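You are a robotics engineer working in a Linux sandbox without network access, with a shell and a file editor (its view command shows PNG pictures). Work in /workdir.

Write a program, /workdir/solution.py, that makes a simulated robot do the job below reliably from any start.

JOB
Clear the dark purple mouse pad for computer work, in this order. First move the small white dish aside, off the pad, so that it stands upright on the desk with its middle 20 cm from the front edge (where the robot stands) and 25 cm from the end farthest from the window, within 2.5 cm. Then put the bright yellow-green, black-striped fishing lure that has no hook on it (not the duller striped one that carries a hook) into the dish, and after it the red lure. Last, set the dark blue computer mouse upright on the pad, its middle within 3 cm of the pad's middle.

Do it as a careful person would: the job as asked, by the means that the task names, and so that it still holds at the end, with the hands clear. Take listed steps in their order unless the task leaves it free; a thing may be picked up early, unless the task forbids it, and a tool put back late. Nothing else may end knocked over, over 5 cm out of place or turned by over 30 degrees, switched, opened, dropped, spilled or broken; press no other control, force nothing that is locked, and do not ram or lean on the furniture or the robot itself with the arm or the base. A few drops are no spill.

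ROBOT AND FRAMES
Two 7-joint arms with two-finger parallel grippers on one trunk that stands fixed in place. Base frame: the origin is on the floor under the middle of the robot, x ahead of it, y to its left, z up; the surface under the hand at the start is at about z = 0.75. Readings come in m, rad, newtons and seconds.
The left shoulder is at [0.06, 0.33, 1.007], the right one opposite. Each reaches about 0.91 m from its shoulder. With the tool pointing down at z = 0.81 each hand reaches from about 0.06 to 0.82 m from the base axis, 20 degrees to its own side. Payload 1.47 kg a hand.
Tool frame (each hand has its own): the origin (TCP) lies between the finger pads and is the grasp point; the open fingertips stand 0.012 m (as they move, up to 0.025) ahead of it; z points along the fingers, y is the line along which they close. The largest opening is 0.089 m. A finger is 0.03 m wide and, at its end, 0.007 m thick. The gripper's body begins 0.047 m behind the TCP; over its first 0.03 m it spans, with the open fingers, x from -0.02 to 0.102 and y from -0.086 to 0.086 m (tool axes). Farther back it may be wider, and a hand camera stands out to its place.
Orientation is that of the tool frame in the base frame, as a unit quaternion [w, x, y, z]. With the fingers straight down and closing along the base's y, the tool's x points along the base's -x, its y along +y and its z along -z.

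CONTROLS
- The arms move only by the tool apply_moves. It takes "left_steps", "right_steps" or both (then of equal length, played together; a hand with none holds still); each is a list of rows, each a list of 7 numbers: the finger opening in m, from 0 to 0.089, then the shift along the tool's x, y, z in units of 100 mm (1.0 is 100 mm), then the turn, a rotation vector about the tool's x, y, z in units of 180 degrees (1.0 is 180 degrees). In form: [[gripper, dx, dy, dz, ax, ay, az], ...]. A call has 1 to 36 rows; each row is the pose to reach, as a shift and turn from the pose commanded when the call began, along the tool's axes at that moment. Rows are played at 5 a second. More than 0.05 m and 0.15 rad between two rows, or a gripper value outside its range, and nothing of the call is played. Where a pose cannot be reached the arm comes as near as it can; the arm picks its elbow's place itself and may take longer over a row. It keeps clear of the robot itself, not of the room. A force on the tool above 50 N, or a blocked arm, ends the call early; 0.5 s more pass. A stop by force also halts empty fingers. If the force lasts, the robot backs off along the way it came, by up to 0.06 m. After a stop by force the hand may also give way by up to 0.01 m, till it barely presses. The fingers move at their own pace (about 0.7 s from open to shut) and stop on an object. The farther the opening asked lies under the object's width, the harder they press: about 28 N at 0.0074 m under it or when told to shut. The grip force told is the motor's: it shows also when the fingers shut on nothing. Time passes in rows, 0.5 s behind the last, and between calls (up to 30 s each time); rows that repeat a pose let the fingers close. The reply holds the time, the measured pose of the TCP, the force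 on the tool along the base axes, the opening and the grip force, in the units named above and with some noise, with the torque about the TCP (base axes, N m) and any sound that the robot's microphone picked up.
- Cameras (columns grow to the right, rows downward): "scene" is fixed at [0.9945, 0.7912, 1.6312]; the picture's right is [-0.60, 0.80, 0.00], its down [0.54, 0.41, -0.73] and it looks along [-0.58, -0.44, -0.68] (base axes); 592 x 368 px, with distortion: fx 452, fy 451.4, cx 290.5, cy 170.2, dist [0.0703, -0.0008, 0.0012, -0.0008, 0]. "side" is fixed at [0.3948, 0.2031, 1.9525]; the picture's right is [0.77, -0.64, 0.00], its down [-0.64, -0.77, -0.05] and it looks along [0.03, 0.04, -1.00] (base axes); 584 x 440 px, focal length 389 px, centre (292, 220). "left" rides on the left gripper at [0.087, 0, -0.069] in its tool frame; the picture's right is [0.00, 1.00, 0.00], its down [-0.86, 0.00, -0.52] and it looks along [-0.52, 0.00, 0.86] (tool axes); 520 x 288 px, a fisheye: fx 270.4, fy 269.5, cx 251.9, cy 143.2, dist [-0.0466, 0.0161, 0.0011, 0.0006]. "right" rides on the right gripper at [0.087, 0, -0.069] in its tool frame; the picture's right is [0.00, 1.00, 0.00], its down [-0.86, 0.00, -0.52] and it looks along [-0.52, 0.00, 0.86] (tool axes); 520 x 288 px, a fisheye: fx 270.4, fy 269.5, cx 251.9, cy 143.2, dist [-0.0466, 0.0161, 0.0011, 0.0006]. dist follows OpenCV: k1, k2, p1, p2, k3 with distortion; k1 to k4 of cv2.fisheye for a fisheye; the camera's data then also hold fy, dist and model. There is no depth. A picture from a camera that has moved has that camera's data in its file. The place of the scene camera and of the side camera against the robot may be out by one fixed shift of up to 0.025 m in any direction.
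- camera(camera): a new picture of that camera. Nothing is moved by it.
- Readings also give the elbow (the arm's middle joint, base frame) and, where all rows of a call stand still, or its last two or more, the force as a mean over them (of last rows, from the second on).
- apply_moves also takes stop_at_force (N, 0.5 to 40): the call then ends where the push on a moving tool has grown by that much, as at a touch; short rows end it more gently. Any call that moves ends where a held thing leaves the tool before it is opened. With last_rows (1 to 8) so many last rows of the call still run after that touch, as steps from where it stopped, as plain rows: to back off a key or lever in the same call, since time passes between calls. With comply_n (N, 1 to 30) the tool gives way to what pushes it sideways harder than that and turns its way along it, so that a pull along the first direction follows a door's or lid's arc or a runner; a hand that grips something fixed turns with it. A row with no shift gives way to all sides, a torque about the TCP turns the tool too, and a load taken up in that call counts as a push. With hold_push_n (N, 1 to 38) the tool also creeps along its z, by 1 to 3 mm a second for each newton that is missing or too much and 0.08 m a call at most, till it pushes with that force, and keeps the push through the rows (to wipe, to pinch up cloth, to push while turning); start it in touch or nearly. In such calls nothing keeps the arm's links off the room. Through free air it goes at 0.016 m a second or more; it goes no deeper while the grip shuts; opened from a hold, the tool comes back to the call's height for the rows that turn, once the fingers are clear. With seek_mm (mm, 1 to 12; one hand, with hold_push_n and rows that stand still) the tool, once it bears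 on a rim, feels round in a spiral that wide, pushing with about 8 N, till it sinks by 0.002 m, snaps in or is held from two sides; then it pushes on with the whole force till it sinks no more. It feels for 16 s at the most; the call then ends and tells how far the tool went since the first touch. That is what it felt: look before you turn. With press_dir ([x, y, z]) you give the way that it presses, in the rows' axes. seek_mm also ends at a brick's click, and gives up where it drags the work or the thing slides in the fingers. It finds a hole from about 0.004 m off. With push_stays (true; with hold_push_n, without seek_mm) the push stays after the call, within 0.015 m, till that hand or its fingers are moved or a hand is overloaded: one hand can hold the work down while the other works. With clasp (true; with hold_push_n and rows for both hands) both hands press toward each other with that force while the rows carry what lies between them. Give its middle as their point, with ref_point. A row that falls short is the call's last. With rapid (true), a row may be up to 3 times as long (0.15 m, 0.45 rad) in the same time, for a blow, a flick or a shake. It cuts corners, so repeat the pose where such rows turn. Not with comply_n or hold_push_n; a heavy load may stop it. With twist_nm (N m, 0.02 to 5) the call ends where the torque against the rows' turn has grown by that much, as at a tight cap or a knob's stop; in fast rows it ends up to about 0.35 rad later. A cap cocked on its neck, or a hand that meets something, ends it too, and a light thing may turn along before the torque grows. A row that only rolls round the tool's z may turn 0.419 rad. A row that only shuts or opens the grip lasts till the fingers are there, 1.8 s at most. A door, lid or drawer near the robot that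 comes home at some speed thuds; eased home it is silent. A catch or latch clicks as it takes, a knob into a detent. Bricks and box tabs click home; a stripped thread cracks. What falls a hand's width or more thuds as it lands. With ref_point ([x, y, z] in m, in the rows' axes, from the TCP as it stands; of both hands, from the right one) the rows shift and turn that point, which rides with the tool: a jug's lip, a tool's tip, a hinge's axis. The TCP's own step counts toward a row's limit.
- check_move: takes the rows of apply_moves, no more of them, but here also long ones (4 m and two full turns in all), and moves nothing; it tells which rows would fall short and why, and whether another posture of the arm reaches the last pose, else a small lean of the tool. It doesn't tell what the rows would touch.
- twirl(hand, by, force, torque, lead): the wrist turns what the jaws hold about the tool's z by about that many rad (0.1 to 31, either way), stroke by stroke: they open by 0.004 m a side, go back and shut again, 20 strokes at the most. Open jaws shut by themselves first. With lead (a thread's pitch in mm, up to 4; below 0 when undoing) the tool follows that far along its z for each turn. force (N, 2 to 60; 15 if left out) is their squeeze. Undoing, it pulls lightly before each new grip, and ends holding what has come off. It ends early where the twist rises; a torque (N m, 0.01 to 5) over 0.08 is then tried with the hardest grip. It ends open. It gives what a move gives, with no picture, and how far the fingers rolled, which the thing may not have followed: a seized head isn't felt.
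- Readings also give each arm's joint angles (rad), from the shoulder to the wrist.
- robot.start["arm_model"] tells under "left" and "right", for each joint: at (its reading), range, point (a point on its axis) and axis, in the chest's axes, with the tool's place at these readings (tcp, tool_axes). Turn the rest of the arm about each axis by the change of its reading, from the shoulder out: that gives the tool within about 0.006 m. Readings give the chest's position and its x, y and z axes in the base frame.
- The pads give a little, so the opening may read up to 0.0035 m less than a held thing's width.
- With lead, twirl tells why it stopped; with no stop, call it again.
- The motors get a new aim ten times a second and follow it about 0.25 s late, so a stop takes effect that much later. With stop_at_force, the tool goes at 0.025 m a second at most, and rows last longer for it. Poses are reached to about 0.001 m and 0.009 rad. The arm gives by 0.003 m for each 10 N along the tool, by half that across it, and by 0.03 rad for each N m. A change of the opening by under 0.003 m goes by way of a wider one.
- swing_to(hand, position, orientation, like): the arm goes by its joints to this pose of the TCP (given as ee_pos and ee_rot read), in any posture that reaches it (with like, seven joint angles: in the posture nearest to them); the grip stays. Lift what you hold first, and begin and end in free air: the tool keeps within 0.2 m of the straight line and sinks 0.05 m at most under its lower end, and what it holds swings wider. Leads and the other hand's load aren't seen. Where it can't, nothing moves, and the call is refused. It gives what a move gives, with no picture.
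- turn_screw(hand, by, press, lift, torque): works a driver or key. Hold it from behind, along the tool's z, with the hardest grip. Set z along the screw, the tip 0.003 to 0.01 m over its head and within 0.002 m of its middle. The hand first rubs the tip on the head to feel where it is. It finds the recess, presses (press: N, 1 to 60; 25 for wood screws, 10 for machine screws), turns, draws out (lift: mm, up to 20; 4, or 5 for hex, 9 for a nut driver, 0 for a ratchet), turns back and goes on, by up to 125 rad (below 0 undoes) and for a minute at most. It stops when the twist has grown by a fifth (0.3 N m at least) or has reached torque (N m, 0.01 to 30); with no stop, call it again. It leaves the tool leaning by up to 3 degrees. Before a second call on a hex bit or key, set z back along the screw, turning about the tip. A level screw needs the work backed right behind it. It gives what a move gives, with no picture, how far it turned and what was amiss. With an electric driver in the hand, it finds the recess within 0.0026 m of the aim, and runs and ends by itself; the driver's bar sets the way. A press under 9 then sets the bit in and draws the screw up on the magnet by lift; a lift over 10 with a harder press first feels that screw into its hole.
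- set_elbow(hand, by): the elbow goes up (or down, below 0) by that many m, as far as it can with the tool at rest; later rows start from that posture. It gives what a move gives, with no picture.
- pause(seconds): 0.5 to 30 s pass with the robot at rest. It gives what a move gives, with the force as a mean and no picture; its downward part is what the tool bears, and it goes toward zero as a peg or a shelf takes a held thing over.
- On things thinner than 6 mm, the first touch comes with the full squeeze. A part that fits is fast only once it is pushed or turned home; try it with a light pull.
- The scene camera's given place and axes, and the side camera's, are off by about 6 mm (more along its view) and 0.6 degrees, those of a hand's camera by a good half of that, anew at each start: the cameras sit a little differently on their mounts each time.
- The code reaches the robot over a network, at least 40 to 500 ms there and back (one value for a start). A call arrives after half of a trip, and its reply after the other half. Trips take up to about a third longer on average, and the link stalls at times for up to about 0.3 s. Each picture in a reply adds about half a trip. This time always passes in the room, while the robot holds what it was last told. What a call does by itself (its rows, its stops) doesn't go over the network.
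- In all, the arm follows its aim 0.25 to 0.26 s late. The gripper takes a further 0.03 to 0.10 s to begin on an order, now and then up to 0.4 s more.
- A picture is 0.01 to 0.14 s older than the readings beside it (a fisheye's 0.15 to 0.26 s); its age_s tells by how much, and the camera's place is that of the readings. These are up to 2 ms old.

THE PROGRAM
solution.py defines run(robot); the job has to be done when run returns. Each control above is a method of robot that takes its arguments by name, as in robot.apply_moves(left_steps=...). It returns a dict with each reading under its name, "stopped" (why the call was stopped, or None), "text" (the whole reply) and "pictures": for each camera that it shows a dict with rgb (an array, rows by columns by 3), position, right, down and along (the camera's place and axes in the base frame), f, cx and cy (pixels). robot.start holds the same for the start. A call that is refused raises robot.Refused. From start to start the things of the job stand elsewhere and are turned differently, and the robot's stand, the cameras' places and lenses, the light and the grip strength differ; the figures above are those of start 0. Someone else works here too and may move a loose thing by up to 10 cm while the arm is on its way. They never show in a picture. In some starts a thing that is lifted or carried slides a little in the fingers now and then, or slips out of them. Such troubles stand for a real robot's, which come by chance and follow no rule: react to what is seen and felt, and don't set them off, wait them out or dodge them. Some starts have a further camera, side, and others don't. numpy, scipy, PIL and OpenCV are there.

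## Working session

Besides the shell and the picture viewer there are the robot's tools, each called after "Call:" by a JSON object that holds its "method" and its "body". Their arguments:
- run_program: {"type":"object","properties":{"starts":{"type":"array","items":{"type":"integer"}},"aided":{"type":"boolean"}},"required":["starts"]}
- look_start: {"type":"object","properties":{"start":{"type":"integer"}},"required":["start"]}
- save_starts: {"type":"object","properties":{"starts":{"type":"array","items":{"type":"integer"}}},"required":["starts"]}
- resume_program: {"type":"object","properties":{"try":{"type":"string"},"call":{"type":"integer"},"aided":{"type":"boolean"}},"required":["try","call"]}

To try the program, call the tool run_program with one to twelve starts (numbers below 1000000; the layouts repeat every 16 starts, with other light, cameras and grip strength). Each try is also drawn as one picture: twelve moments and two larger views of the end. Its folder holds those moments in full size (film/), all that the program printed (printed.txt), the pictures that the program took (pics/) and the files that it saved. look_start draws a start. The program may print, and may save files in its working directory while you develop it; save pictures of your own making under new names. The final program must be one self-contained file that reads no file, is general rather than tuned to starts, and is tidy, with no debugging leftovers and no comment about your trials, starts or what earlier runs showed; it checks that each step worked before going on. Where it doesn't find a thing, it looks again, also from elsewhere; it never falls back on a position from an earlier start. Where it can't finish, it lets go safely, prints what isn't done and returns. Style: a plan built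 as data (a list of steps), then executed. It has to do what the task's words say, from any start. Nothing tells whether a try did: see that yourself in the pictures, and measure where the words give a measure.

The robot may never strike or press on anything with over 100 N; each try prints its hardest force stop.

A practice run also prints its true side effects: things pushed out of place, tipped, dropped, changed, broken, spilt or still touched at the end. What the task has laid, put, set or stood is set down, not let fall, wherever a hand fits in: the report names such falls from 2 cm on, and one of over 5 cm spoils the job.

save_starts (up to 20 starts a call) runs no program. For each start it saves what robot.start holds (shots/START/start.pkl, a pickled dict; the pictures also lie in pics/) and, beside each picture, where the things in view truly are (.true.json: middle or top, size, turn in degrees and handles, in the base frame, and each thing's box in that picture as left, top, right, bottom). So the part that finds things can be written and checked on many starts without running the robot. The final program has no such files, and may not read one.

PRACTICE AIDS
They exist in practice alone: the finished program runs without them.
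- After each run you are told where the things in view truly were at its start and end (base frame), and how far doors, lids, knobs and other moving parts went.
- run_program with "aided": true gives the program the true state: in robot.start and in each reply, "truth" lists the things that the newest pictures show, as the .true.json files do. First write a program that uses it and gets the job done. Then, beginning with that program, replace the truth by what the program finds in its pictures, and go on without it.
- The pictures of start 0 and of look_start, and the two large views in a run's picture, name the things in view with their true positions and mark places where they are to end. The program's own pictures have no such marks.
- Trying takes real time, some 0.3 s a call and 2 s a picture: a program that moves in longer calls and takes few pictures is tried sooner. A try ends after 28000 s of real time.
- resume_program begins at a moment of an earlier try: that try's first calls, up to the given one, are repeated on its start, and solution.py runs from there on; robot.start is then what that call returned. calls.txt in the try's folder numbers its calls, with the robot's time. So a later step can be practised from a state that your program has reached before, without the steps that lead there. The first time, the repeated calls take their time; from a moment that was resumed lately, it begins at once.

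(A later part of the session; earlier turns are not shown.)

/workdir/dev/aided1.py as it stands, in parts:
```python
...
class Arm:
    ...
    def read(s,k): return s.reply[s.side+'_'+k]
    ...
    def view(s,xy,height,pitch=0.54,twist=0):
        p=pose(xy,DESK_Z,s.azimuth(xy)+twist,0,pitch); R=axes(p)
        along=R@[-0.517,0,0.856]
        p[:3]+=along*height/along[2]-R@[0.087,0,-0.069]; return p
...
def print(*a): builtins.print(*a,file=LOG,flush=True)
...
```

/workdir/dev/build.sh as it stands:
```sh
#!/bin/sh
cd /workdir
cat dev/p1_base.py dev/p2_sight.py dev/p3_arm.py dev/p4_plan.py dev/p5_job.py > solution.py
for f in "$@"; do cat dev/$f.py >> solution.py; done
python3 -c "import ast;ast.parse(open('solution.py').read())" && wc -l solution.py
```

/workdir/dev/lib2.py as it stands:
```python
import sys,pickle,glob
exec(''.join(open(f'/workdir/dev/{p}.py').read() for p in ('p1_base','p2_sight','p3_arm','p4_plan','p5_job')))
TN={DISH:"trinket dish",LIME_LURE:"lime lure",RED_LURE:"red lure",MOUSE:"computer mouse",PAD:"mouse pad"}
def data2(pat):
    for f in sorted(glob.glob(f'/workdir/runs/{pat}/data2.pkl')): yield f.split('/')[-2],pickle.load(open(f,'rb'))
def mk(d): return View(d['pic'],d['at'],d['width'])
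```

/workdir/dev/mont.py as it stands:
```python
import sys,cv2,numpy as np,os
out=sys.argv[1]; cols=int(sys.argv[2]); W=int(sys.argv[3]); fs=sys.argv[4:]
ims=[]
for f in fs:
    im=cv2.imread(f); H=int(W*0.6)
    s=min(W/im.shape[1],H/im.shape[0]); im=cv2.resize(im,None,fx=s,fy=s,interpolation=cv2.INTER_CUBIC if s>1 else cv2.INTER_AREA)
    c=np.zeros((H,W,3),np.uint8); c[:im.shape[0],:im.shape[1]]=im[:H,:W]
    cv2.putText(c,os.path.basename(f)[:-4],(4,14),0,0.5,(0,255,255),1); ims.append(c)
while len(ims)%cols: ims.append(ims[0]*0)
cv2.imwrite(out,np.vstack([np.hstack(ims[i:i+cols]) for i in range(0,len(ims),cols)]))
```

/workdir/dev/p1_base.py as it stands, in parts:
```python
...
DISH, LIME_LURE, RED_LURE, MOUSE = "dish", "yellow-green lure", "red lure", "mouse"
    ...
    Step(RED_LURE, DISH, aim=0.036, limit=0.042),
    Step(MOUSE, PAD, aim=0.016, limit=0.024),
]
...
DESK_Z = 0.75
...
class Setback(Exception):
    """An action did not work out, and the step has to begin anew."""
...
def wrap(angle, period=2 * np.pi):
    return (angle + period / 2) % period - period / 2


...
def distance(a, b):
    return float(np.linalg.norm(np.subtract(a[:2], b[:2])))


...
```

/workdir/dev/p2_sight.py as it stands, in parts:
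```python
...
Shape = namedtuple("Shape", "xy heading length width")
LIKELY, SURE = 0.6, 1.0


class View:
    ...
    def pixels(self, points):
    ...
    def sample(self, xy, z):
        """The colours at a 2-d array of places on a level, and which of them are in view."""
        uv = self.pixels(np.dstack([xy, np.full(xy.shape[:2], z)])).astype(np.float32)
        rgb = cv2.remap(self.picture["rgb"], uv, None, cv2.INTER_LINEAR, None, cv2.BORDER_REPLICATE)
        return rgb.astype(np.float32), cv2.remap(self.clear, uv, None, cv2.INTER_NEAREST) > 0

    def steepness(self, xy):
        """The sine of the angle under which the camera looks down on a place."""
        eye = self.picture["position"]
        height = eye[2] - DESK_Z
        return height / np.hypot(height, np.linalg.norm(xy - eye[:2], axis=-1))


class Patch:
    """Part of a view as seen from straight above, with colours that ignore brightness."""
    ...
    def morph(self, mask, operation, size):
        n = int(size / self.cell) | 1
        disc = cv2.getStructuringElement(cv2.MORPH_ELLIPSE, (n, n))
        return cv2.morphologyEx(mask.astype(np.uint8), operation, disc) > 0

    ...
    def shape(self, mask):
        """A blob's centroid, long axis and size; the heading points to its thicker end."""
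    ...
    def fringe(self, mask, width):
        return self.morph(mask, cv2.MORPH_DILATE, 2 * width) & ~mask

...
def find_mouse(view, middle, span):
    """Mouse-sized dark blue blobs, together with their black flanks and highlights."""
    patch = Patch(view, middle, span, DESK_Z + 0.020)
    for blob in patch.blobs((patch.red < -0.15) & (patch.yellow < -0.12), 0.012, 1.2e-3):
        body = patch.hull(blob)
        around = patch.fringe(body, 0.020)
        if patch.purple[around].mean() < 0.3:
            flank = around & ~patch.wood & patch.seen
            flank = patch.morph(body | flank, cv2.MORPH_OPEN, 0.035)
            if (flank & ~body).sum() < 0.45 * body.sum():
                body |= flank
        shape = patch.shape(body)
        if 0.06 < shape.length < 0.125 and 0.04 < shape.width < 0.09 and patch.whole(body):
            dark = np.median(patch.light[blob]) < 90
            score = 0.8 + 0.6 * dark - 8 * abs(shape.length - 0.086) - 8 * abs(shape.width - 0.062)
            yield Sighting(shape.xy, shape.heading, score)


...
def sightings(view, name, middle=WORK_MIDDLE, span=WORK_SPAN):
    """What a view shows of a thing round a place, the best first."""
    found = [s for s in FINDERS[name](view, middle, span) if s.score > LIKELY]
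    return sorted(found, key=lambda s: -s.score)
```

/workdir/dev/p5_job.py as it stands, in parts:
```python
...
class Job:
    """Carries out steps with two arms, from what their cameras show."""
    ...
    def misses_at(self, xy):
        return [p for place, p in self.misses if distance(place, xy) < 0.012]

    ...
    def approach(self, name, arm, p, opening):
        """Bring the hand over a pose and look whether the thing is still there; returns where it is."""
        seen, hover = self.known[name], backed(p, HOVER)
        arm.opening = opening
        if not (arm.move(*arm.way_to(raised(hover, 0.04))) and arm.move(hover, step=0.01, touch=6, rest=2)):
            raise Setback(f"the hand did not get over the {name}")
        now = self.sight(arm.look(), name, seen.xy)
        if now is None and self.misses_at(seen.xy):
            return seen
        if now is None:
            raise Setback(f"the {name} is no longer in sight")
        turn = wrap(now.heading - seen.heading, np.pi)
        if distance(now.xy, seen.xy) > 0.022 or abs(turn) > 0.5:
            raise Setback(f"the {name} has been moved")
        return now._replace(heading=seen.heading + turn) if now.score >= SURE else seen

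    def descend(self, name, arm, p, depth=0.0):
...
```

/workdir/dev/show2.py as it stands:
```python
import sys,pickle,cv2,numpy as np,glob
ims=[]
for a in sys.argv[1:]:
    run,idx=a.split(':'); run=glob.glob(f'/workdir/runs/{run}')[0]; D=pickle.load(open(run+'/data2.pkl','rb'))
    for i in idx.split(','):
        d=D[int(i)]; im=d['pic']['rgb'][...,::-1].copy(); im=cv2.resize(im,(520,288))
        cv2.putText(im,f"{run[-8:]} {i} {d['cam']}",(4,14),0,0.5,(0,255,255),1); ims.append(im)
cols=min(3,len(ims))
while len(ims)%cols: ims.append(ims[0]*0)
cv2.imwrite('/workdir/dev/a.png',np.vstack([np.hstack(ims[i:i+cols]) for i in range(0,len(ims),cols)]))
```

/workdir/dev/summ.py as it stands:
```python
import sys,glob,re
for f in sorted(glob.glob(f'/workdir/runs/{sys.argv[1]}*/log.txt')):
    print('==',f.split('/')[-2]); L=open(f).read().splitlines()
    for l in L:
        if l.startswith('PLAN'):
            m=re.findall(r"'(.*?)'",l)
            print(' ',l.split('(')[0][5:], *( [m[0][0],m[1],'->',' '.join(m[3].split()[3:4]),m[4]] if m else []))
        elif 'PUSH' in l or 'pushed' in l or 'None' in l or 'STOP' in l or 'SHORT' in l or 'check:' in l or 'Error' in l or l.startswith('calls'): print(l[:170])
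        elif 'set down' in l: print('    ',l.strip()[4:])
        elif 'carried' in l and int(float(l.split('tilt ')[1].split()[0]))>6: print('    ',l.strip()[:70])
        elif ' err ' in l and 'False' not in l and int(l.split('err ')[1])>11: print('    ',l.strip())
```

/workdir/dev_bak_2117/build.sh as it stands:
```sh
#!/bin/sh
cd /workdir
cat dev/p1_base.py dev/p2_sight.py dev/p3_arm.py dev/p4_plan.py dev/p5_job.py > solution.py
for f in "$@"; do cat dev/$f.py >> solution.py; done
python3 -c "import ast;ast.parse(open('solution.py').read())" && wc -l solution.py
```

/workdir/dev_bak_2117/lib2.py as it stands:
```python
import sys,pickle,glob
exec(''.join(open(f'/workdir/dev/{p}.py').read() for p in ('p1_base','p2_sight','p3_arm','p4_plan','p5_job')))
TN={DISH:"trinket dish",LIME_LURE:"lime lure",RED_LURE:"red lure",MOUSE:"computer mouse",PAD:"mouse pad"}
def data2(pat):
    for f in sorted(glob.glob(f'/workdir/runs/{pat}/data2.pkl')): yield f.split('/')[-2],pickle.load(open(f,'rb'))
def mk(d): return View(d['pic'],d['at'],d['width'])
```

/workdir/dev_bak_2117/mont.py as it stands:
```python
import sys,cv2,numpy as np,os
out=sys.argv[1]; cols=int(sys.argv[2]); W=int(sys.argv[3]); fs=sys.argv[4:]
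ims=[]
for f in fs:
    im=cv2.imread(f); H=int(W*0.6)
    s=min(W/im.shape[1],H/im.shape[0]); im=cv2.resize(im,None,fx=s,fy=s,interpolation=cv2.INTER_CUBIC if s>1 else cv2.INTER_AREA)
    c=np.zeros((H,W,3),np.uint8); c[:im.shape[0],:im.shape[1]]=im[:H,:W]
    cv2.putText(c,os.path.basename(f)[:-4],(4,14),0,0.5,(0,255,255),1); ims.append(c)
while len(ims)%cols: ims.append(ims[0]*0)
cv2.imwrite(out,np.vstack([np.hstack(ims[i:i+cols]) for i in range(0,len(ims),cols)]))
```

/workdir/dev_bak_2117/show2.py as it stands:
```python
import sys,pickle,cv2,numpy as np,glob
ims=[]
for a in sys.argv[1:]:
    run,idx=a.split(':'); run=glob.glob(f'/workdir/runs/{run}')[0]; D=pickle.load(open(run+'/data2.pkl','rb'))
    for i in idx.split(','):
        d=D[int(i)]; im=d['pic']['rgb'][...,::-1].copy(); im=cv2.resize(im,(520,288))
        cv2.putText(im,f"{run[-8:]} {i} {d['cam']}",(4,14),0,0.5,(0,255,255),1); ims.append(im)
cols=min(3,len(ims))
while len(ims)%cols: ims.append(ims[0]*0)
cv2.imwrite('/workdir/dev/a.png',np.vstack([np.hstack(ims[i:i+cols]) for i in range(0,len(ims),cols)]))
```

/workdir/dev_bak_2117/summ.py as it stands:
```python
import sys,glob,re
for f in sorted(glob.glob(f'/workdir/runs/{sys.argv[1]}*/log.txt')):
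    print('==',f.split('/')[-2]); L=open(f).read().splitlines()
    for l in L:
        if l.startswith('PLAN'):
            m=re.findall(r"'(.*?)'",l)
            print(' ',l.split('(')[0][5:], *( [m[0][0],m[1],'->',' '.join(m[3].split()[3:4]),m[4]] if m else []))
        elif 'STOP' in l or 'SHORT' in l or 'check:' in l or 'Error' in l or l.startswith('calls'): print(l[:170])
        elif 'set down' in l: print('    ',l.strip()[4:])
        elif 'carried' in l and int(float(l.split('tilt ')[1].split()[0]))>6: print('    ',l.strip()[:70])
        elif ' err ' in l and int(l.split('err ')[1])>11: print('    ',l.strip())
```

```bash
cd /workdir && python3 dev/summ.py 015; grep -h " low " runs/015*/log.txt | sort | awk '{printf "%s; ", $0} END {print ""}' | sed 's/  low //g; s/pic [0-9]* //g'
```

```text
== 015_start27
  call 17 dish place on the desk  r [0.739 0.045 0.784 -0.262 0.873 0.000] -> -0.000 strain 0.2 0.0
     low dish pic 6 sc 0.97 err 14
     down dz 0.0011 [0.448 -0.099 0.762] yaw -74.0 tilt 0
  call 36 yellow-green lure dish  r [0.281 0.336 0.773 1.384 0.000 0.000] -> 1.047 strain 1.4 0.1
     carried w 0.0224 [0.285 0.348 0.798] yaw 82.0 tilt 19 [ 1.   1.1  0.6 
     carried w 0.0221 [0.454 -0.100 0.793] yaw 63.0 tilt 23 [-0.1  0.2  0.6
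     down dz -0.0034 [0.457 -0.104 0.769] yaw 58.0 tilt 67
  call 59 red lure dish  r [0.579 -0.112 0.773 -0.556 0.000 0.000] -> 1.018 strain 0.2 0.0
     down dz 0.0042 [0.423 -0.088 0.765] yaw -122.0 tilt 13
  call 86 mouse pad  l [0.445 0.197 0.780 -0.136 0.000 0.300] -> -0.262 strain 0.0 0.0
     down dz 0.0002 [0.760 0.103 0.771] yaw 75.0 tilt 3
calls 108 clock 188.8 cpu 5
== 015_start32
  call 17 dish place on the desk  r [0.649 0.156 0.784 1.571 -0.873 0.000] -> 1.309 strain 0.2 0.1
     down dz 0.0011 [0.404 -0.052 0.762] yaw -105.0 tilt 0
  call 36 yellow-green lure dish  r [0.237 0.261 0.773 1.548 0.000 0.000] -> 1.047 strain 0.0 0.0
     down dz 0.0051 [0.411 -0.061 0.768] yaw 57.0 tilt 55
  call 59 red lure dish  r [0.663 -0.153 0.773 0.166 0.000 0.000] -> 0.988 strain 0.0 0.0
     down dz 0.0032 [0.389 -0.043 0.763] yaw 65.0 tilt 0
  call 86 mouse pad  l [0.403 0.233 0.778 -1.099 0.000 0.150] -> -0.785 strain 0.1 0.1
  call 105 mouse pad  l [0.404 0.231 0.776 -1.116 0.000 0.000] -> -0.785 strain 0.1 0.2
     down dz 0.0006 [0.715 0.153 0.771] yaw 49.0 tilt 3
calls 127 clock 264.7 cpu 6
== 015_start34
  call 17 dish place on the desk  r [0.690 0.046 0.784 -0.262 0.873 0.000] -> -0.000 strain 0.1 0.0
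     low dish pic 6 sc 1.29 err 12
     down dz 0.0020 [0.399 -0.098 0.762] yaw -73.0 tilt 0
  call 36 yellow-green lure dish  r [0.228 0.192 0.773 0.775 0.000 0.000] -> 0.785 strain 0.0 0.0
     down dz 0.0042 [0.391 -0.089 0.769] yaw -130.0 tilt 62
  call 59 red lure dish  r [0.602 -0.088 0.773 0.911 0.000 0.000] -> 0.877 strain 0.0 0.0
     down dz 0.0032 [0.413 -0.110 0.763] yaw -129.0 tilt 0
  call 86 mouse pad  l [0.346 0.099 0.778 -0.162 0.000 0.150] -> -0.262 strain 0.1 0.0
     down dz -0.0003 [0.710 0.106 0.771] yaw -106.0 tilt 3
calls 108 clock 192.9 cpu 5
== 015_start39
  call 17 dish place on the desk  r [0.691 0.042 0.784 -0.262 0.873 0.000] -> -0.000 strain 0.1 0.0
     carried w 0.0112 [0.399 -0.105 0.795] yaw -75.0 tilt 10 [-1.5  0.9  1.
     down dz 0.0051 [0.398 -0.105 0.763] yaw -75.0 tilt 1
  call 36 yellow-green lure dish  r [0.257 0.265 0.773 2.434 0.000 0.000] -> 1.047 strain 0.3 0.0
     carried w 0.0228 [0.393 -0.101 0.796] yaw -116.0 tilt 12 [-0.2  0.1  0
     down dz 0.0013 [0.393 -0.100 0.768] yaw -115.0 tilt 57
  call 59 red lure dish  r [0.502 -0.062 0.773 1.556 0.000 0.000] -> 1.138 strain 0.2 0.1
     down dz 0.0051 [0.423 -0.121 0.765] yaw -111.0 tilt 6
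  call 86 mouse pad  l [0.329 0.073 0.778 -1.335 0.000 0.150] -> -0.785 strain 0.1 0.0
     down dz 0.0002 [0.708 0.101 0.771] yaw 48.0 tilt 3
calls 108 clock 224.2 cpu 5
== 015_start42
  call 17 dish place on the desk  r [0.694 0.044 0.784 -0.262 0.873 0.000] -> -0.000 strain 0.1 0.0
     down dz 0.0001 [0.399 -0.105 0.762] yaw -75.0 tilt 0
  call 36 yellow-green lure dish  r [0.263 0.273 0.773 2.256 0.000 0.000] -> 1.047 strain 0.2 0.0
     down dz 0.0032 [0.394 -0.100 0.768] yaw -119.0 tilt 55
  call 59 red lure dish  r [0.669 -0.121 0.773 0.489 0.000 0.000] -> 1.063 strain 0.0 0.1
     down dz 0.0051 [0.423 -0.124 0.765] yaw -120.0 tilt 7
  call 84 mouse pad  r [0.316 0.137 0.781 1.818 0.000 0.450] -> 0.785 strain 0.1 0.1
     down dz -0.0008 [0.711 0.104 0.771] yaw 135.0 tilt 3
calls 106 clock 186.9 cpu 5
== 015_start45
  call 17 dish place on the desk  r [0.694 0.044 0.784 -0.262 0.873 0.000] -> -0.000 strain 0.1 0.0
     down dz 0.0006 [0.404 -0.099 0.762] yaw -75.0 tilt 0
  call 38 yellow-green lure dish  l [0.389 0.478 0.773 -0.618 0.000 0.000] -> -0.785 strain 0.2 0.0
     down dz 0.0023 [0.407 -0.091 0.769] yaw 137.0 tilt 52
  call 61 red lure dish  r [0.721 -0.081 0.773 0.043 0.000 0.000] -> -0.768 strain 1.9 0.4
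     down dz 0.0046 [0.385 -0.115 0.764] yaw 139.0 tilt 1
  call 88 mouse pad  l [0.338 0.082 0.778 -0.513 0.000 0.150] -> -0.524 strain 0.0 0.0
     down dz -0.0003 [0.712 0.104 0.771] yaw 61.0 tilt 3
calls 110 clock 189.6 cpu 5
dish sc 0.97 err 14; dish sc 1.29 err 12; dish sc 1.29 err 5; dish sc 1.31 err 6; dish sc 1.34 err 2; dish sc 1.34 err 8; mouse sc 1.13 err 6; mouse sc 1.34 err 4; mouse sc 1.35 err 2; mouse sc 1.36 err 6; mouse sc 1.37 err 1; mouse sc 1.37 err 2; mouse sc 1.10 err 7; red lure sc 1.27 err 7; red lure sc 1.29 err 2; red lure sc 1.30 err 5; red lure sc 1.31 err 6; red lure sc 1.32 err 1; red lure sc 1.32 err 4; yellow-green lure sc 1.52 err 2; yellow-green lure sc 1.55 err 2; yellow-green lure sc 1.59 err 5; yellow-green lure sc 1.62 err 4; yellow-green lure sc 1.69 err 5; yellow-green lure sc 1.72 err 4; 
```

View /workdir/runs/015_start27/film.png

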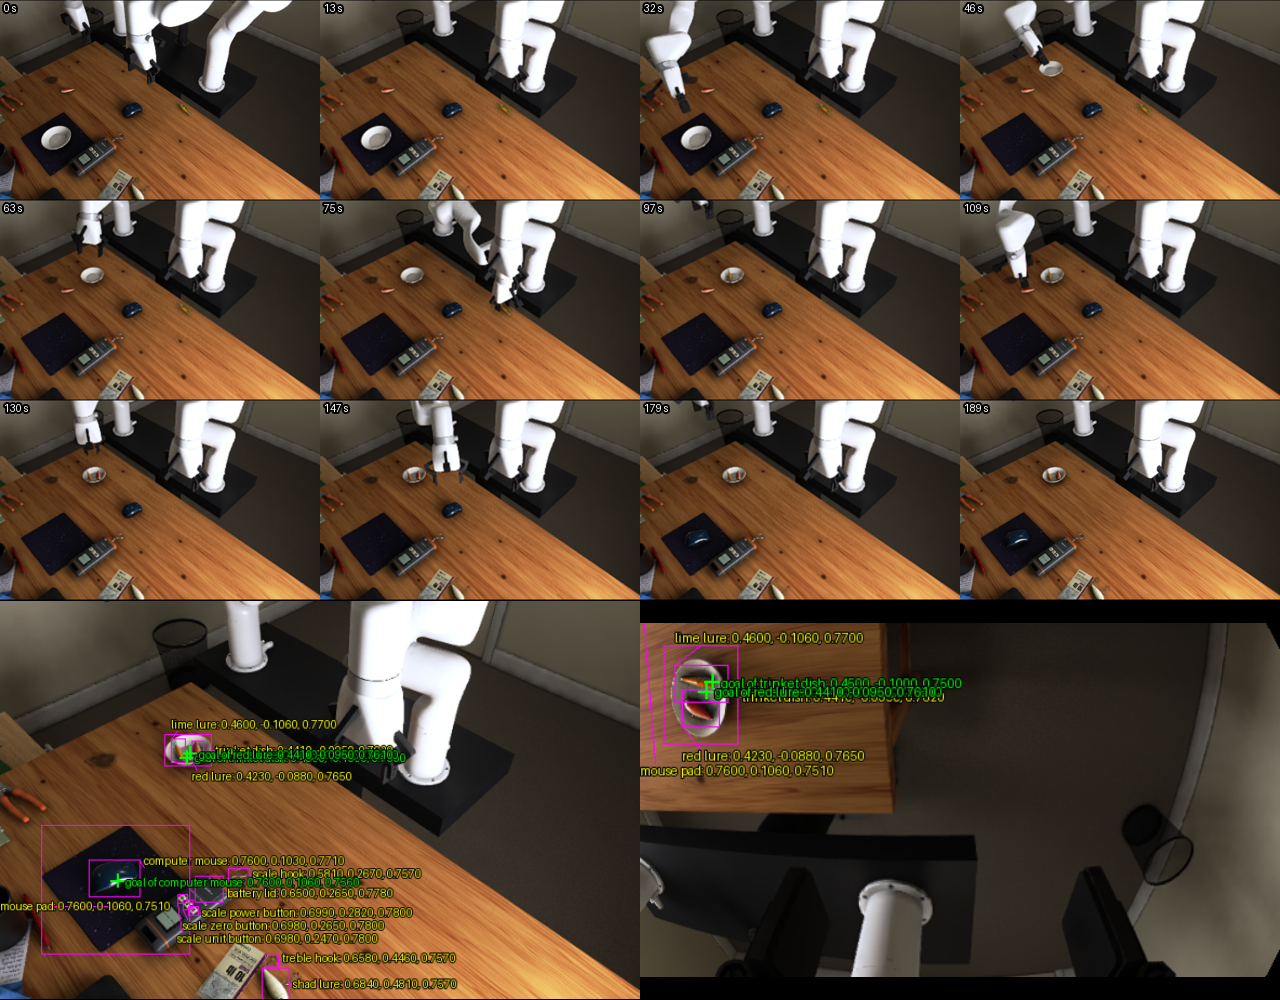

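```bash
cd /workdir && grep -n "mouse" runs/015_start32/log.txt | head -20; python3 - <<'E'
exec(open('/workdir/dev/lib2.py').read())
import re
L=open('/workdir/runs/015_start32/log.txt').read()
idx=[int(i) for i in re.findall(r'low mouse pic (\d+)',L)]
for n,D in data2('015_start32'):
    for i in idx:
        d=D[i]; t=d['known']['computer mouse']
        print(i,t['centre'],t['yaw'],[(np.round(s.xy,3),round(np.degrees(s.heading)),round(s.score,2)) for s in sightings(mk(d),MOUSE,np.array(t['centre'][:2]),0.19)])
open('/tmp/idx','w').write(','.join(map(str,idx)))
E
python3 dev/show2.py "015_start32:$(cat /tmp/idx)"
```

```text
55:  spot mouse none pic 21 [0.402 0.227]
56:is_done mouse False
57:  spot mouse [0.404 0.231] h -63 sc 1.29 err 4
58:PLAN call 86 mouse pad ('left', '[0.403 0.233 0.778 -1.099 0.000 0.150]', '[0.635 0.176 0.818 -0.864 0.000 0.150]', '[0.712 0.157 0.781 -0.785 0.000 0.150]', 'strain 0.1 0.1')
59:  low mouse pic 23 sc 1.13 err 6
71:  spot mouse none pic 27 [0.402 0.227]
72:is_done mouse False
73:  spot mouse [0.404 0.231] h -64 sc 1.30 err 4
74:PLAN call 105 mouse pad ('left', '[0.404 0.231 0.776 -1.116 0.000 0.000]', '[0.637 0.173 0.816 -0.868 0.000 0.000]', '[0.714 0.154 0.779 -0.785 0.000 0.000]', 'strain 0.1 0.2')
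75:  low mouse pic 29 sc 1.10 err 7
92:  spot mouse [0.716 0.158] h 144 sc 1.27 err 5
93:is_done mouse True
23 [0.402, 0.227, 0.769] 29.0 [(array([0.401, 0.221]), -33, np.float64(1.13))]
29 [0.402, 0.227, 0.769] 29.0 [(array([0.402, 0.219]), -38, np.float64(1.1))]
```

View /workdir/dev/a.png

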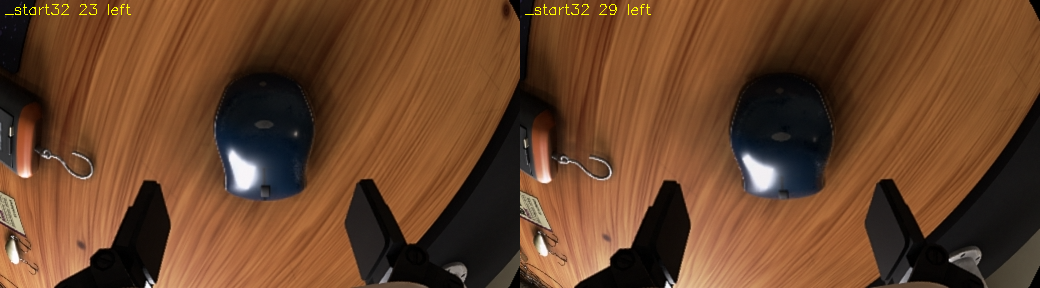

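```bash
cd /workdir && cat > dev/mousedbg.py <<'E'
exec(open('/workdir/dev/lib2.py').read())
def dbg(d):
    t=d['known']['computer mouse']; view=mk(d)
    patch = Patch(view, np.array(t['centre'][:2]), 0.10, DESK_Z + 0.020)
    rgb,_=view.sample(patch.xy,DESK_Z+0.02); im=np.uint8(np.clip((rgb/255)**0.6*255,0,255))[...,::-1].copy()
    m=np.zeros_like(im); m[patch.wood]=(0,80,160); m[patch.purple]=(160,0,160); m[(patch.red < -0.15) & (patch.yellow < -0.12)]=(255,120,0); m[~patch.seen]=(60,60,60)
    return np.vstack([im,m])
if __name__=='__main__':
    ims=[]
    for a in sys.argv[1:]:
        r,ii=a.split(':'); D=next(data2(r))[1]
        ims+=[dbg(D[int(i)]) for i in ii.split(',')]
    h=min(i.shape[0] for i in ims); cv2.imwrite('/workdir/dev/a.png',np.hstack([i[:h] for i in ims]))
E
python3 dev/mousedbg.py 015_start32:22,23,29,30
cat > dev/evalmouse.py <<'E'
exec(open('/workdir/dev/lib2.py').read())
rows=[]
for pat in sys.argv[1:]:
  for n,D in data2(pat):
    for i,d in enumerate(D):
        if 'computer mouse' not in d['known']: continue
        t=d['known']['computer mouse']; c=np.array(t['centre'][:2])
        if t['centre'][2]>0.775 or d['width']<0.08: continue
        v=mk(d); st=float(v.steepness(c))
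        if st<0.8: continue
        uv=v.pixels(np.r_[c,0.77]); H,W=v.clear.shape
        if not(0.2*W<uv[0]<0.8*W and 0.2*H<uv[1]<0.7*H): continue
        s=sightings(v,MOUSE,c,0.19)
        h=d['pic']['position'][2]-0.75
        if not s: rows.append((n,i,h,99,99,0)); continue
        s=s[0]; rows.append((n,i,h,1000*distance(s.xy,c),np.degrees(abs(wrap(s.heading-np.radians(t['yaw'])-np.pi/2,np.pi))),s.score))
A=np.array([r[2:] for r in rows])
for lo,hi in((0,.2),(.2,.29),(.29,1)):
    B=A[(A[:,0]>lo)&(A[:,0]<=hi)]
    if len(B): print('h',lo,hi,'n',len(B),'pos',np.percentile(B[:,1],[50,90,100]).round(1),'head',np.percentile(B[:,2],[50,90,100]).round(1),'sc',np.percentile(B[:,3],[0,10,50]).round(2))
for r in rows:
    if r[3]>10 or r[4]>10 or r[5]<1.05: print(r[0],r[1],np.round(r[2:],2))
E
python3 dev/evalmouse.py '011*' '012*' '015*'
```

```text
h 0 0.2 n 16 pos [2.6 6.8 8.3] head [ 0.8 13.1 27.7] sc [1.1  1.22 1.34]
h 0.2 0.29 n 17 pos [2.8 5.8 8.9] head [ 1.   2.7 11.2] sc [1.29 1.3  1.34]
h 0.29 1 n 37 pos [ 5.3  9.1 99. ] head [ 4.5 11.2 99. ] sc [0.   1.19 1.32]
011_start23 0 [ 0.4   5.11 10.99  1.38]
011_start23 4 [ 0.4   9.7  11.82  1.18]
012_start24 0 [ 0.4  14.7   1.23  1.34]
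012_start24 4 [ 0.4   7.24 11.89  1.37]
012_start24 13 [ 0.4   4.97 10.37  1.21]
012_start24 19 [ 0.4   5.17 10.02  1.21]
012_start24 20 [ 0.24  7.21 11.15  1.37]
012_start24 23 [ 0.4   5.21 10.4   1.21]
012_start30 0 [ 0.4   6.36 11.16  1.3 ]
015_start32 23 [ 0.16  5.77 27.7   1.13]
015_start32 29 [ 0.14  7.6  23.27  1.1 ]
015_start39 0 [ 0.4   8.75 11.25  1.39]
015_start39 4 [ 0.4 99.  99.   0. ]
015_start42 0 [ 0.4   9.99 10.19  1.19]
```

View /workdir/dev/a.png

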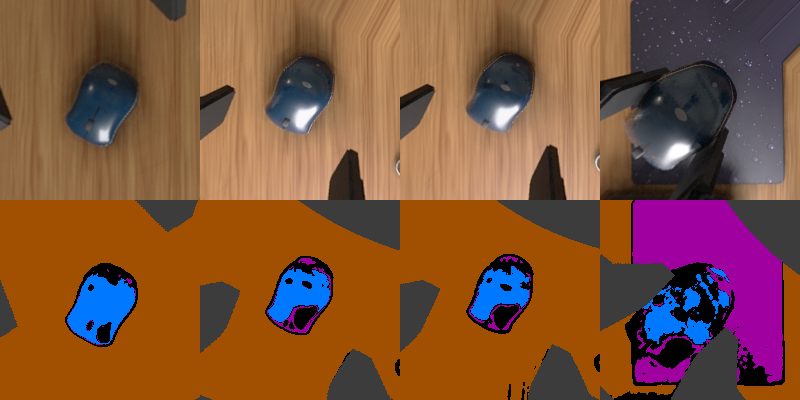

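```bash
cd /workdir && python3 - <<'E'
def sub(path, old, new):
    s=open(path).read()
    assert s.count(old)==1, (path, old[:60], s.count(old))
    open(path,'w').write(s.replace(old,new))
sub('dev/p2_sight.py','''        around = patch.fringe(body, 0.020)
        if patch.purple[around].mean() < 0.3:
            flank = around & ~patch.wood & patch.seen
            flank = patch.morph(body | flank, cv2.MORPH_OPEN, 0.035)
            if (flank & ~body).sum() < 0.45 * body.sum():
                body |= flank
''','''        flanks = patch.fringe(body, 0.030) & ~patch.wood & patch.seen
        outline = body | patch.morph(body | flanks, cv2.MORPH_OPEN, 0.035)
        if outline.sum() * patch.cell ** 2 < MOUSE_AREA:
            body = outline
''')
sub('dev/p2_sight.py','LIKELY, SURE = 0.6, 1.0\n','LIKELY, SURE = 0.6, 1.0\nMOUSE_AREA = 0.0060\n')
sub('dev/p5_job.py','''        if now is None and self.misses_at(seen.xy):
            return seen
        if now is None:
            raise Setback(f"the {name} is no longer in sight")
        turn = wrap(now.heading - seen.heading, np.pi)
        if distance(now.xy, seen.xy) > 0.022 or abs(turn) > 0.5:
            raise Setback(f"the {name} has been moved")
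        return now._replace(heading=seen.heading + turn) if now.score >= SURE else seen
''','''        if now and distance(now.xy, seen.xy) < 0.022:
            turn = wrap(now.heading - seen.heading, np.pi)
            if abs(turn) < 0.5:
                return now._replace(heading=seen.heading + turn) if now.score >= SURE else seen
        # After a miss at this very place, the second look from above outweighs this slanted one.
        if not self.misses_at(seen.xy):
            raise Setback(f"the {name} is no longer seen as it lay")
        return seen
''')
E
for a in 0.0055 0.0060 0.0066; do sed -i "s/^MOUSE_AREA = .*/MOUSE_AREA = $a/" dev/p2_sight.py; echo $a; python3 dev/evalmouse.py '011*' '012*' '015*' | awk 'NR<=3 || $0 !~ /\[ *0.4 /'; done
```

```text
0.0055
h 0 0.2 n 16 pos [2.6 6.6 8.3] head [0.8 2.  3. ] sc [1.26 1.29 1.34]
h 0.2 0.29 n 17 pos [2.8 5.8 8.9] head [ 1.   2.7 11.2] sc [1.29 1.3  1.34]
h 0.29 1 n 37 pos [ 6.4  7.9 14.7] head [ 3.1 12.7 14.1] sc [1.27 1.3  1.35]
012_start24 20 [ 0.24  7.21 11.15  1.37]
0.0060
h 0 0.2 n 16 pos [2.6 6.6 8.3] head [0.8 2.  3. ] sc [1.26 1.29 1.34]
h 0.2 0.29 n 17 pos [2.8 5.8 8.9] head [ 1.   2.7 11.2] sc [1.29 1.3  1.34]
h 0.29 1 n 37 pos [ 6.4  7.9 14.7] head [ 3.1 12.7 14.1] sc [1.27 1.3  1.35]
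012_start24 20 [ 0.24  7.21 11.15  1.37]
0.0066
h 0 0.2 n 16 pos [2.6 6.6 8.3] head [0.8 2.  3. ] sc [1.26 1.29 1.34]
h 0.2 0.29 n 17 pos [2.8 5.8 8.9] head [ 1.   2.7 11.2] sc [1.29 1.3  1.34]
h 0.29 1 n 37 pos [ 6.4  8.  14.7] head [ 3.1 13.7 17. ] sc [1.1  1.3  1.35]
012_start24 20 [ 0.24  7.21 11.15  1.37]
```

```bash
cd /workdir && sed -i "s/^MOUSE_AREA = .*/MOUSE_AREA = 0.0060/" dev/p2_sight.py && sed -i 's/Step(MOUSE, PAD, aim=0.016/Step(MOUSE, PAD, aim=0.018/' dev/p1_base.py && cat > dev/f_push.py <<'E'

_forced = set(); _pt = Job.plan_transfer
def _plan_transfer(self, name, goal, dearest):
    if name != DISH and name not in _forced:
        _forced.add(name); return None
    return _pt(self, name, goal, dearest)
Job.plan_transfer = _plan_transfer
E
dev/build.sh tail f_push
```

```text
993 solution.py
```

Call:
{"method": "run_program", "body": {"starts": [43,46,61], "aided": true}}

```text
start 43: the program ran to its end; ended at 319 s after 172 calls; force stops 0; side effects: none; picture: runs/016_start43/film.png
truly, at the start (base frame, m): trinket dish middle [0.759, 0.106, 0.765], turned -90.0 degrees; desk front top [0.385, 0.27, 0.75], turned -90.0 degrees; lime lure middle [0.287, 0.348, 0.756], turned 79.0 degrees; red lure middle [0.579, -0.108, 0.756], turned 148.0 degrees; computer mouse middle [0.455, 0.197, 0.769], turned 83.0 degrees; mouse pad middle [0.759, 0.106, 0.751], turned -90.0 degrees; scroll wheel middle [0.431, 0.2, 0.771], turned to 0.0 degrees (shut 0.0, open 360.0); scale hook middle [0.581, 0.267, 0.757], turned to -0.1 degrees (shut -100.0, open 100.0); battery lid middle [0.65, 0.266, 0.778], turned to -0.0 degrees (shut 0.0, open 120.0); scale unit button middle [0.698, 0.248, 0.78], slid to -0.0 (shut 0.0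, open 0.002); scale zero button middle [0.698, 0.265, 0.78], slid to -0.0 (shut 0.0, open 0.002); scale power button middle [0.699, 0.283, 0.78], slid to -0.0 (shut 0.0, open 0.002); fish scale middle [0.705, 0.265, 0.764], turned -91.0 degrees
truly, at the end (base frame, m): trinket dish middle [0.444, -0.094, 0.762], turned -74.0 degrees; desk front top [0.385, 0.27, 0.75], turned -90.0 degrees; lime lure middle [0.457, -0.085, 0.77], turned 112.0 degrees; red lure middle [0.422, -0.094, 0.765], turned 112.0 degrees; computer mouse middle [0.762, 0.107, 0.771], turned 77.0 degrees; mouse pad middle [0.76, 0.106, 0.751], turned -90.0 degrees; scale hook middle [0.581, 0.267, 0.757], turned to -0.1 degrees (shut -100.0, open 100.0); treble hook middle [0.658, 0.446, 0.757], turned 175.0 degrees; treble hook middle [0.65, 0.496, 0.757], turned 170.0 degrees; battery lid middle [0.65, 0.266, 0.778], turned to -0.0 degrees (shut 0.0, open 120.0); split ring middle [0.672, 0.445, 0.756], turned 175.0 degrees; split ring middle [0.665, 0.494, 0.756], turned 170.0 degrees; shad lure middle [0.684, 0.481, 0.757], turned -99.0 degrees; scale power button middle [0.699, 0.283, 0.78], slid to -0.0 (shut 0.0, open 0.002); scale zero button middle [0.698, 0.265, 0.78], slid to -0.0 (shut 0.0, open 0.002); scale unit button middle [0.698, 0.248, 0.78], slid to -0.0 (shut 0.0, open 0.002)
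truly, parts that move: scroll wheel turns from 0 (shut) to 360 (open) degrees: 0 at the start, 0 to 0 on the way, -0 at the end; scale hook turns from -100 (shut) to 100 (open) degrees: -0.1 at the start, -0.1 to -0.1 on the way, -0.1 at the end; battery lid turns from 0 (shut) to 120 (open) degrees: -0 at the start, -0 to -0 on the way, -0 at the end; scale unit button slides from 0 (shut) to 2 (open) mm: -0 at the start, -0 to -0 on the way, -0 at the end; scale zero button slides from 0 (shut) to 2 (open) mm: -0 at the start, -0 to -0 on the way, -0 at the end; scale power button slides from 0 (shut) to 2 (open) mm: -0 at the start, -0 to -0 on the way, -0 at the end; link pack lid turns from 0 (shut) to 170 (open) degrees: -0 at the start, -0 to -0 on the way, -0 at the end; scale ring turns from -100 (shut) to 100 (open) degrees: 15.1 at the start, 15.1 to 15.1 on the way, 15.1 at the end
dish -> place on the desk: done
yellow-green lure -> dish: done
red lure -> dish: done
mouse -> pad: done

start 46: the program ran to its end; ended at 284 s after 165 calls; force stops 0; side effects: none; picture: runs/016_start46/film.png
truly, at the start (base frame, m): trinket dish middle [0.76, 0.055, 0.765], turned -90.0 degrees; desk front top [0.385, 0.22, 0.75], turned -90.0 degrees; lime lure middle [0.342, 0.409, 0.756], turned 174.0 degrees; red lure middle [0.598, -0.211, 0.756], turned -138.0 degrees; computer mouse middle [0.377, 0.036, 0.769], turned 58.0 degrees; mouse pad middle [0.76, 0.055, 0.751], turned -91.0 degrees; scroll wheel middle [0.357, 0.049, 0.771], turned to 0.0 degrees (shut 0.0, open 360.0); scale hook middle [0.581, 0.217, 0.757], turned to -0.1 degrees (shut -100.0, open 100.0); battery lid middle [0.65, 0.215, 0.778], turned to -0.0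 degrees (shut 0.0, open 120.0); scale unit button middle [0.698, 0.197, 0.78], slid to -0.0 (shut 0.0, open 0.002); fish scale middle [0.705, 0.215, 0.764], turned -91.0 degrees
truly, at the end (base frame, m): trinket dish middle [0.456, -0.159, 0.762], turned -95.0 degrees; desk front top [0.385, 0.22, 0.75], turned -90.0 degrees; lime lure middle [0.464, -0.145, 0.769], turned 162.0 degrees; red lure middle [0.446, -0.172, 0.764], turned 154.0 degrees; computer mouse middle [0.765, 0.053, 0.771], turned 60.0 degrees; mouse pad middle [0.76, 0.055, 0.751], turned -91.0 degrees; treble hook middle [0.651, 0.446, 0.757], turned 170.0 degrees; split ring middle [0.665, 0.444, 0.756], turned 170.0 degrees; scale hook middle [0.581, 0.217, 0.757], turned to -0.1 degrees (shut -100.0, open 100.0); shad lure middle [0.684, 0.431, 0.757], turned -99.0 degrees; battery lid middle [0.65, 0.215, 0.778], turned to -0.0 degrees (shut 0.0, open 120.0); small link pack middle [0.717, 0.365, 0.754], turned -77.0 degrees
truly, parts that move: scroll wheel turns from 0 (shut) to 360 (open) degrees: 0 at the start, 0 to 0 on the way, -0 at the end; scale hook turns from -100 (shut) to 100 (open) degrees: -0.1 at the start, -0.1 to -0.1 on the way, -0.1 at the end; battery lid turns from 0 (shut) to 120 (open) degrees: -0 at the start, -0 to -0 on the way, -0 at the end; scale unit button slides from 0 (shut) to 2 (open) mm: -0 at the start, -0 to -0 on the way, -0 at the end; scale power button slides from 0 (shut) to 2 (open) mm: -0 at the start, -0 to -0 on the way, -0 at the end; scale zero button slides from 0 (shut) to 2 (open) mm: -0 at the start, -0 to -0 on the way, -0 at the end; link pack lid turns from 0 (shut) to 170 (open) degrees: -0 at the start, -0 to -0 on the way,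 -0 at the end; scale ring turns from -100 (shut) to 100 (open) degrees: 15.1 at the start, 15.1 to 15.1 on the way, 15.1 at the end
Trying anew: the mouse is no longer seen as it lay.
dish -> place on the desk: done
yellow-green lure -> dish: done
red lure -> dish: done
mouse -> pad: done

start 61: the program ran to its end; ended at 331 s after 194 calls; force stops 1, the hardest at 50 N; side effects: none; picture: runs/016_start61/film.png
truly, at the start (base frame, m): trinket dish middle [0.709, 0.106, 0.765], turned -90.0 degrees; desk front top [0.335, 0.27, 0.75], turned -90.0 degrees; lime lure middle [0.388, 0.48, 0.756], turned 143.0 degrees; red lure middle [0.715, -0.078, 0.756], turned -177.0 degrees; computer mouse middle [0.34, 0.08, 0.769], turned 61.0 degrees; mouse pad middle [0.709, 0.106, 0.751], turned -90.0 degrees; battery lid middle [0.6, 0.266, 0.778], turned to -0.0 degrees (shut 0.0, open 120.0); scale hook middle [0.531, 0.267, 0.757], turned to -0.1 degrees (shut -100.0, open 100.0); scale power button middle [0.649, 0.283, 0.78], slid to -0.0 (shut 0.0, open 0.002); scale zero button middle [0.648, 0.265, 0.78], slid to -0.0 (shut 0.0, open 0.002); shad lure middle [0.634, 0.481, 0.757], turned -99.0 degrees; scale unit button middle [0.648, 0.248, 0.78], slid to -0.0 (shut 0.0, open 0.002); small link pack middle [0.667, 0.416, 0.754], turned -77.0 degrees; fish scale middle [0.655, 0.265, 0.764], turned -91.0 degrees; link pack lid middle [0.703, 0.421, 0.76], turned to -0.0 degrees (shut 0.0, open 170.0); scroll wheel middle [0.319, 0.092, 0.771], turned to 0.0 degrees (shut 0.0, open 360.0)
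truly, at the end (base frame, m): trinket dish middle [0.399, -0.104, 0.762], turned -76.0 degrees; desk front top [0.335, 0.27, 0.75], turned -90.0 degrees; lime lure middle [0.411, -0.089, 0.77], turned 138.0 degrees; red lure middle [0.382, -0.113, 0.765], turned 139.0 degrees; computer mouse middle [0.714, 0.107, 0.771], turned 61.0 degrees; mouse pad middle [0.71, 0.106, 0.751], turned -90.0 degrees; scale hook middle [0.531, 0.267, 0.757], turned to -0.1 degrees (shut -100.0, open 100.0); battery lid catch middle [0.586, 0.251, 0.778], turned to -0.0 degrees (shut 0.0, open 30.0); battery lid middle [0.6, 0.266, 0.778], turned to -0.0 degrees (shut 0.0, open 120.0); shad lure middle [0.634, 0.481, 0.757], turned -99.0 degrees; scale power button middle [0.649, 0.283, 0.78], slid to -0.0 (shut 0.0, open 0.002); scale zero button middle [0.648, 0.265, 0.78], slid to -0.0 (shut 0.0, open 0.002); scale unit button middle [0.648, 0.248, 0.78], slid to -0.0 (shut 0.0, open 0.002); small link pack middle [0.667, 0.416, 0.754], turned -77.0 degrees; fish scale middle [0.655, 0.265, 0.764], turned -91.0 degrees; link pack lid middle [0.703, 0.421, 0.76], turned to -0.0 degrees (shut 0.0, open 170.0)
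truly, parts that move: battery lid turns from 0 (shut) to 120 (open) degrees: -0 at the start, -0 to -0 on the way, -0 at the end; scale hook turns from -100 (shut) to 100 (open) degrees: -0.1 at the start, -0.1 to -0.1 on the way, -0.1 at the end; scale power button slides from 0 (shut) to 2 (open) mm: -0 at the start, -0 to -0 on the way, -0 at the end; scale zero button slides from 0 (shut) to 2 (open) mm: -0 at the start, -0 to -0 on the way, -0 at the end; scale unit button slides from 0 (shut) to 2 (open) mm: -0 at the start, -0 to -0 on the way, -0 at the end; link pack lid turns from 0 (shut) to 170 (open) degrees: -0 at the start, -0 to -0 on the way, -0 at the end; scroll wheel turns from 0 (shut) to 360 (open) degrees: 0 at the start, 0 to 0 on the way, -0 at the end; load stem slides from -1 (shut) to 6 (open) mm: -0 at the start, -0 to -0 on the way, -0 at the end
Trying anew: the hand did not get over the yellow-green lure.
Trying anew: the mouse is no longer seen as it lay.
dish -> place on the desk: done
yellow-green lure -> dish: done
red lure -> dish: done
mouse -> pad: done
```

```bash
cd /workdir && python3 dev/summ.py 016 | grep -v "down dz"; grep -B3 -A12 "STOP" runs/016_start61/log.txt | cut -c1-200 | head -40
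```

```text
== 016_start43
  call 17 dish place on the desk  r [0.740 0.047 0.784 -0.262 0.873 0.000] -> -0.000 strain 0.2 0.0
     low dish pic 6 sc 1.27 err 14
PUSH call 36 yellow-green lure ('right', '[0.233 0.358 0.779 1.309 0.000 0.200]', '[0.313 0.337 0.779 1.309 0.000 0.200]', 'strain 0.0 0.0')
  pushed [0.342 0.337 0.756] yaw 88.0 tilt 1
  call 55 yellow-green lure dish  l [0.336 0.340 0.773 -1.612 0.000 0.000] -> -1.309 strain 1.0 0.0
PUSH call 78 red lure ('right', '[0.557 -0.147 0.777 1.047 0.000 0.000]', '[0.599 -0.076 0.777 1.047 0.000 0.000]', 'strain 0.1 0.1')
  pushed [0.611 -0.053 0.756] yaw 165.0 tilt 0
  call 99 red lure dish  l [0.612 -0.053 0.773 -0.265 0.000 0.000] -> -1.248 strain 0.1 0.0
     spot yellow-green lure [0.450 -0.076] h -70 sc 1.00 err 12
PUSH call 127 mouse ('left', '[0.467 0.258 0.777 -0.262 0.000 0.000]', '[0.445 0.177 0.777 -0.262 0.000 0.000]', 'strain 0.0 0.0')
  pushed [0.433 0.126 0.769] yaw 72.0 tilt 0
  call 150 mouse pad  l [0.423 0.130 0.780 -0.343 0.000 0.300] -> -0.262 strain 0.0 0.0
calls 172 clock 319.3 cpu 8
== 016_start46
  call 17 dish place on the desk  r [0.748 -0.007 0.784 -0.262 0.873 0.000] -> -0.262 strain 0.1 0.1
PUSH call 38 yellow-green lure ('left', '[0.346 0.365 0.777 0.000 0.000 0.000]', '[0.346 0.448 0.777 0.000 0.000 0.000]', 'strain 0.2 0.0')
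  pushed [0.336 0.465 0.756] yaw -174.0 tilt 1
  call 57 yellow-green lure dish  l [0.339 0.465 0.773 0.066 0.000 0.000] -> -0.262 strain 0.0 0.1
     spot red lure [0.613 -0.214] h 42 sc 1.26 err 15
PUSH call 80 red lure ('right', '[0.577 -0.180 0.777 0.785 0.000 0.000]', '[0.636 -0.239 0.777 0.785 0.000 0.000]', 'strain 0.1 0.1')
     low red lure pic 21 sc 1.18 err 13
  pushed [0.644 -0.267 0.756] yaw -161.0 tilt 0
     spot red lure [0.656 -0.272] h 19 sc 1.25 err 13
  call 99 red lure dish  r [0.654 -0.270 0.773 0.330 0.000 0.000] -> -0.309 strain 0.0 0.1
     low red lure pic 27 sc 1.25 err 12
PUSH call 124 mouse ('right', '[0.413 0.089 0.777 1.047 0.000 0.000]', '[0.371 0.017 0.777 1.047 0.000 0.000]', 'strain 0.0 0.0')
  low mouse pic 34 None
  call 143 mouse pad  l [0.375 0.042 0.781 -0.584 0.000 0.450] -> -0.524 strain 0.0 0.0
calls 165 clock 283.6 cpu 8
== 016_start61
  call 17 dish place on the desk  r [0.694 0.046 0.784 -0.262 0.873 0.000] -> -0.000 strain 0.1 0.0
PUSH call 38 yellow-green lure ('left', '[0.355 0.449 0.777 0.785 0.000 0.000]', '[0.414 0.508 0.777 0.785 0.000 0.000]', 'strain 0.0 0.0')
  pushed [0.433 0.528 0.756] yaw 136.0 tilt 1
   SHORT [0.396 0.447 0.920 1.162 0.000 0.900] [0.395 0.445 0.901 1.160 0.015 0.884]
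   STOP call 56 stopped (left hand): the force on the tool passed its limit at 50 N (the readings are from after the stop); the commanded pose is now the measured one
   check: left hand would fall short: row 8, 9, 10, 11, 12, 13, 14 (row 8: the arm would meet the other arm; short by 0.094 m and 0.0 rad; no clear posture reac
   SHORT [0.353 0.325 0.920 1.432 -0.183 0.320] [0.401 0.321 0.966 1.360 -0.233 0.402]
  call 60 yellow-green lure dish  l [0.432 0.529 0.773 -0.712 0.000 0.000] -> -0.524 strain 0.3 0.0
   SHORT [0.432 0.529 0.863 -0.712 0.000 0.000] [0.455 0.511 0.873 -0.734 0.012 0.038]
   SHORT [0.397 0.447 0.920 1.162 0.000 0.900] [0.398 0.445 0.902 1.164 0.011 0.898]
  call 72 yellow-green lure dish  l [0.432 0.529 0.773 -0.737 0.000 0.000] -> -0.785 strain 0.3 0.0
PUSH call 95 red lure ('right', '[0.727 -0.017 0.781 -0.262 0.000 0.400]', '[0.706 -0.097 0.781 -0.262 0.000 0.400]', 'strain 0.1 0.1')
  pushed [0.714 -0.115 0.756] yaw -164.0 tilt 0
  call 112 red lure dish  r [0.720 -0.114 0.773 0.283 0.000 0.000] -> -0.737 strain 0.9 0.3
PUSH call 137 mouse ('right', '[0.310 0.032 0.777 1.047 0.000 0.000]', '[0.352 0.103 0.777 1.047 0.000 0.000]', 'strain 0.0 0.0')
  call 172 mouse pad  l [0.253 0.089 0.776 -0.557 0.000 0.000] -> -0.524 strain 0.0 0.6
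calls 194 clock 330.9 cpu 9
  spot yellow-green lure [0.432 0.529] h -41 sc 1.54 err 1
  spot yellow-green lure [0.432 0.529] h -41 sc 1.55 err 1
   SHORT [0.396 0.447 0.920 1.162 0.000 0.900] [0.395 0.445 0.901 1.160 0.015 0.884]
   STOP call 56 stopped (left hand): the force on the tool passed its limit at 50 N (the readings are from after the stop); the commanded pose is now the measured one
   check: left hand would fall short: row 8, 9, 10, 11, 12, 13, 14 (row 8: the arm would meet the other arm; short by 0.094 m and 0.0 rad; no clear posture reac
   SHORT [0.353 0.325 0.920 1.432 -0.183 0.320] [0.401 0.321 0.966 1.360 -0.233 0.402]
PLAN call 60 yellow-green lure dish ('left', '[0.432 0.529 0.773 -0.712 0.000 0.000]', '[0.444 0.064 0.813 -0.571 0.000 0.000]', '[0.409 -0.089 0.789 -0.524 0.000 0.000]', 'strain 0.3 0.0')
   SHORT [0.432 0.529 0.863 -0.712 0.000 0.000] [0.455 0.511 0.873 -0.734 0.012 0.038]
  let go [0.433 0.528 0.756] yaw 136.0 tilt 1
  spot place on the desk [0.402 -0.098] h -0 sc 1.28 err 3
  spot dish [0.404 -0.099] h 0 sc 1.55 err 3
is_done dish True
  spot dish [0.404 -0.098] h 0 sc 1.55 err 4
  spot yellow-green lure none pic 16 [0.433 0.528]
is_done yellow-green lure False
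  spot yellow-green lure [0.432 0.529] h -42 sc 1.52 err 1
```

```bash
cd /workdir && sed -n 50,62p runs/016_start61/calls.txt | cut -c1-260; ls runs/016_start61/film; python3 dev/show2.py '016_start61:13,14,15'; cp dev/a.png dev/b.png; python3 dev/mont.py dev/a.png 2 640 start0/pics/000_scene.png start0/pics/000_side.png
```

```text
50 96.5 s camera
51 100.5 s apply_moves
52 100.6 s camera
53 102.1 s apply_moves
54 102.2 s camera
55 103.7 s apply_moves
56 105.9 s swing_to
57 106.5 s check_move
58 107.8 s apply_moves
59 110.0 s swing_to
60 110.2 s check_move
61 112.4 s apply_moves
62 114.2 s apply_moves
00_0s.png
01_27s.png
02_46s.png
03_69s.png
04_88s.png
05_112s.png
06_132s.png
07_168s.png
08_197s.png
09_247s.png
10_278s.png
11_331s.png
```

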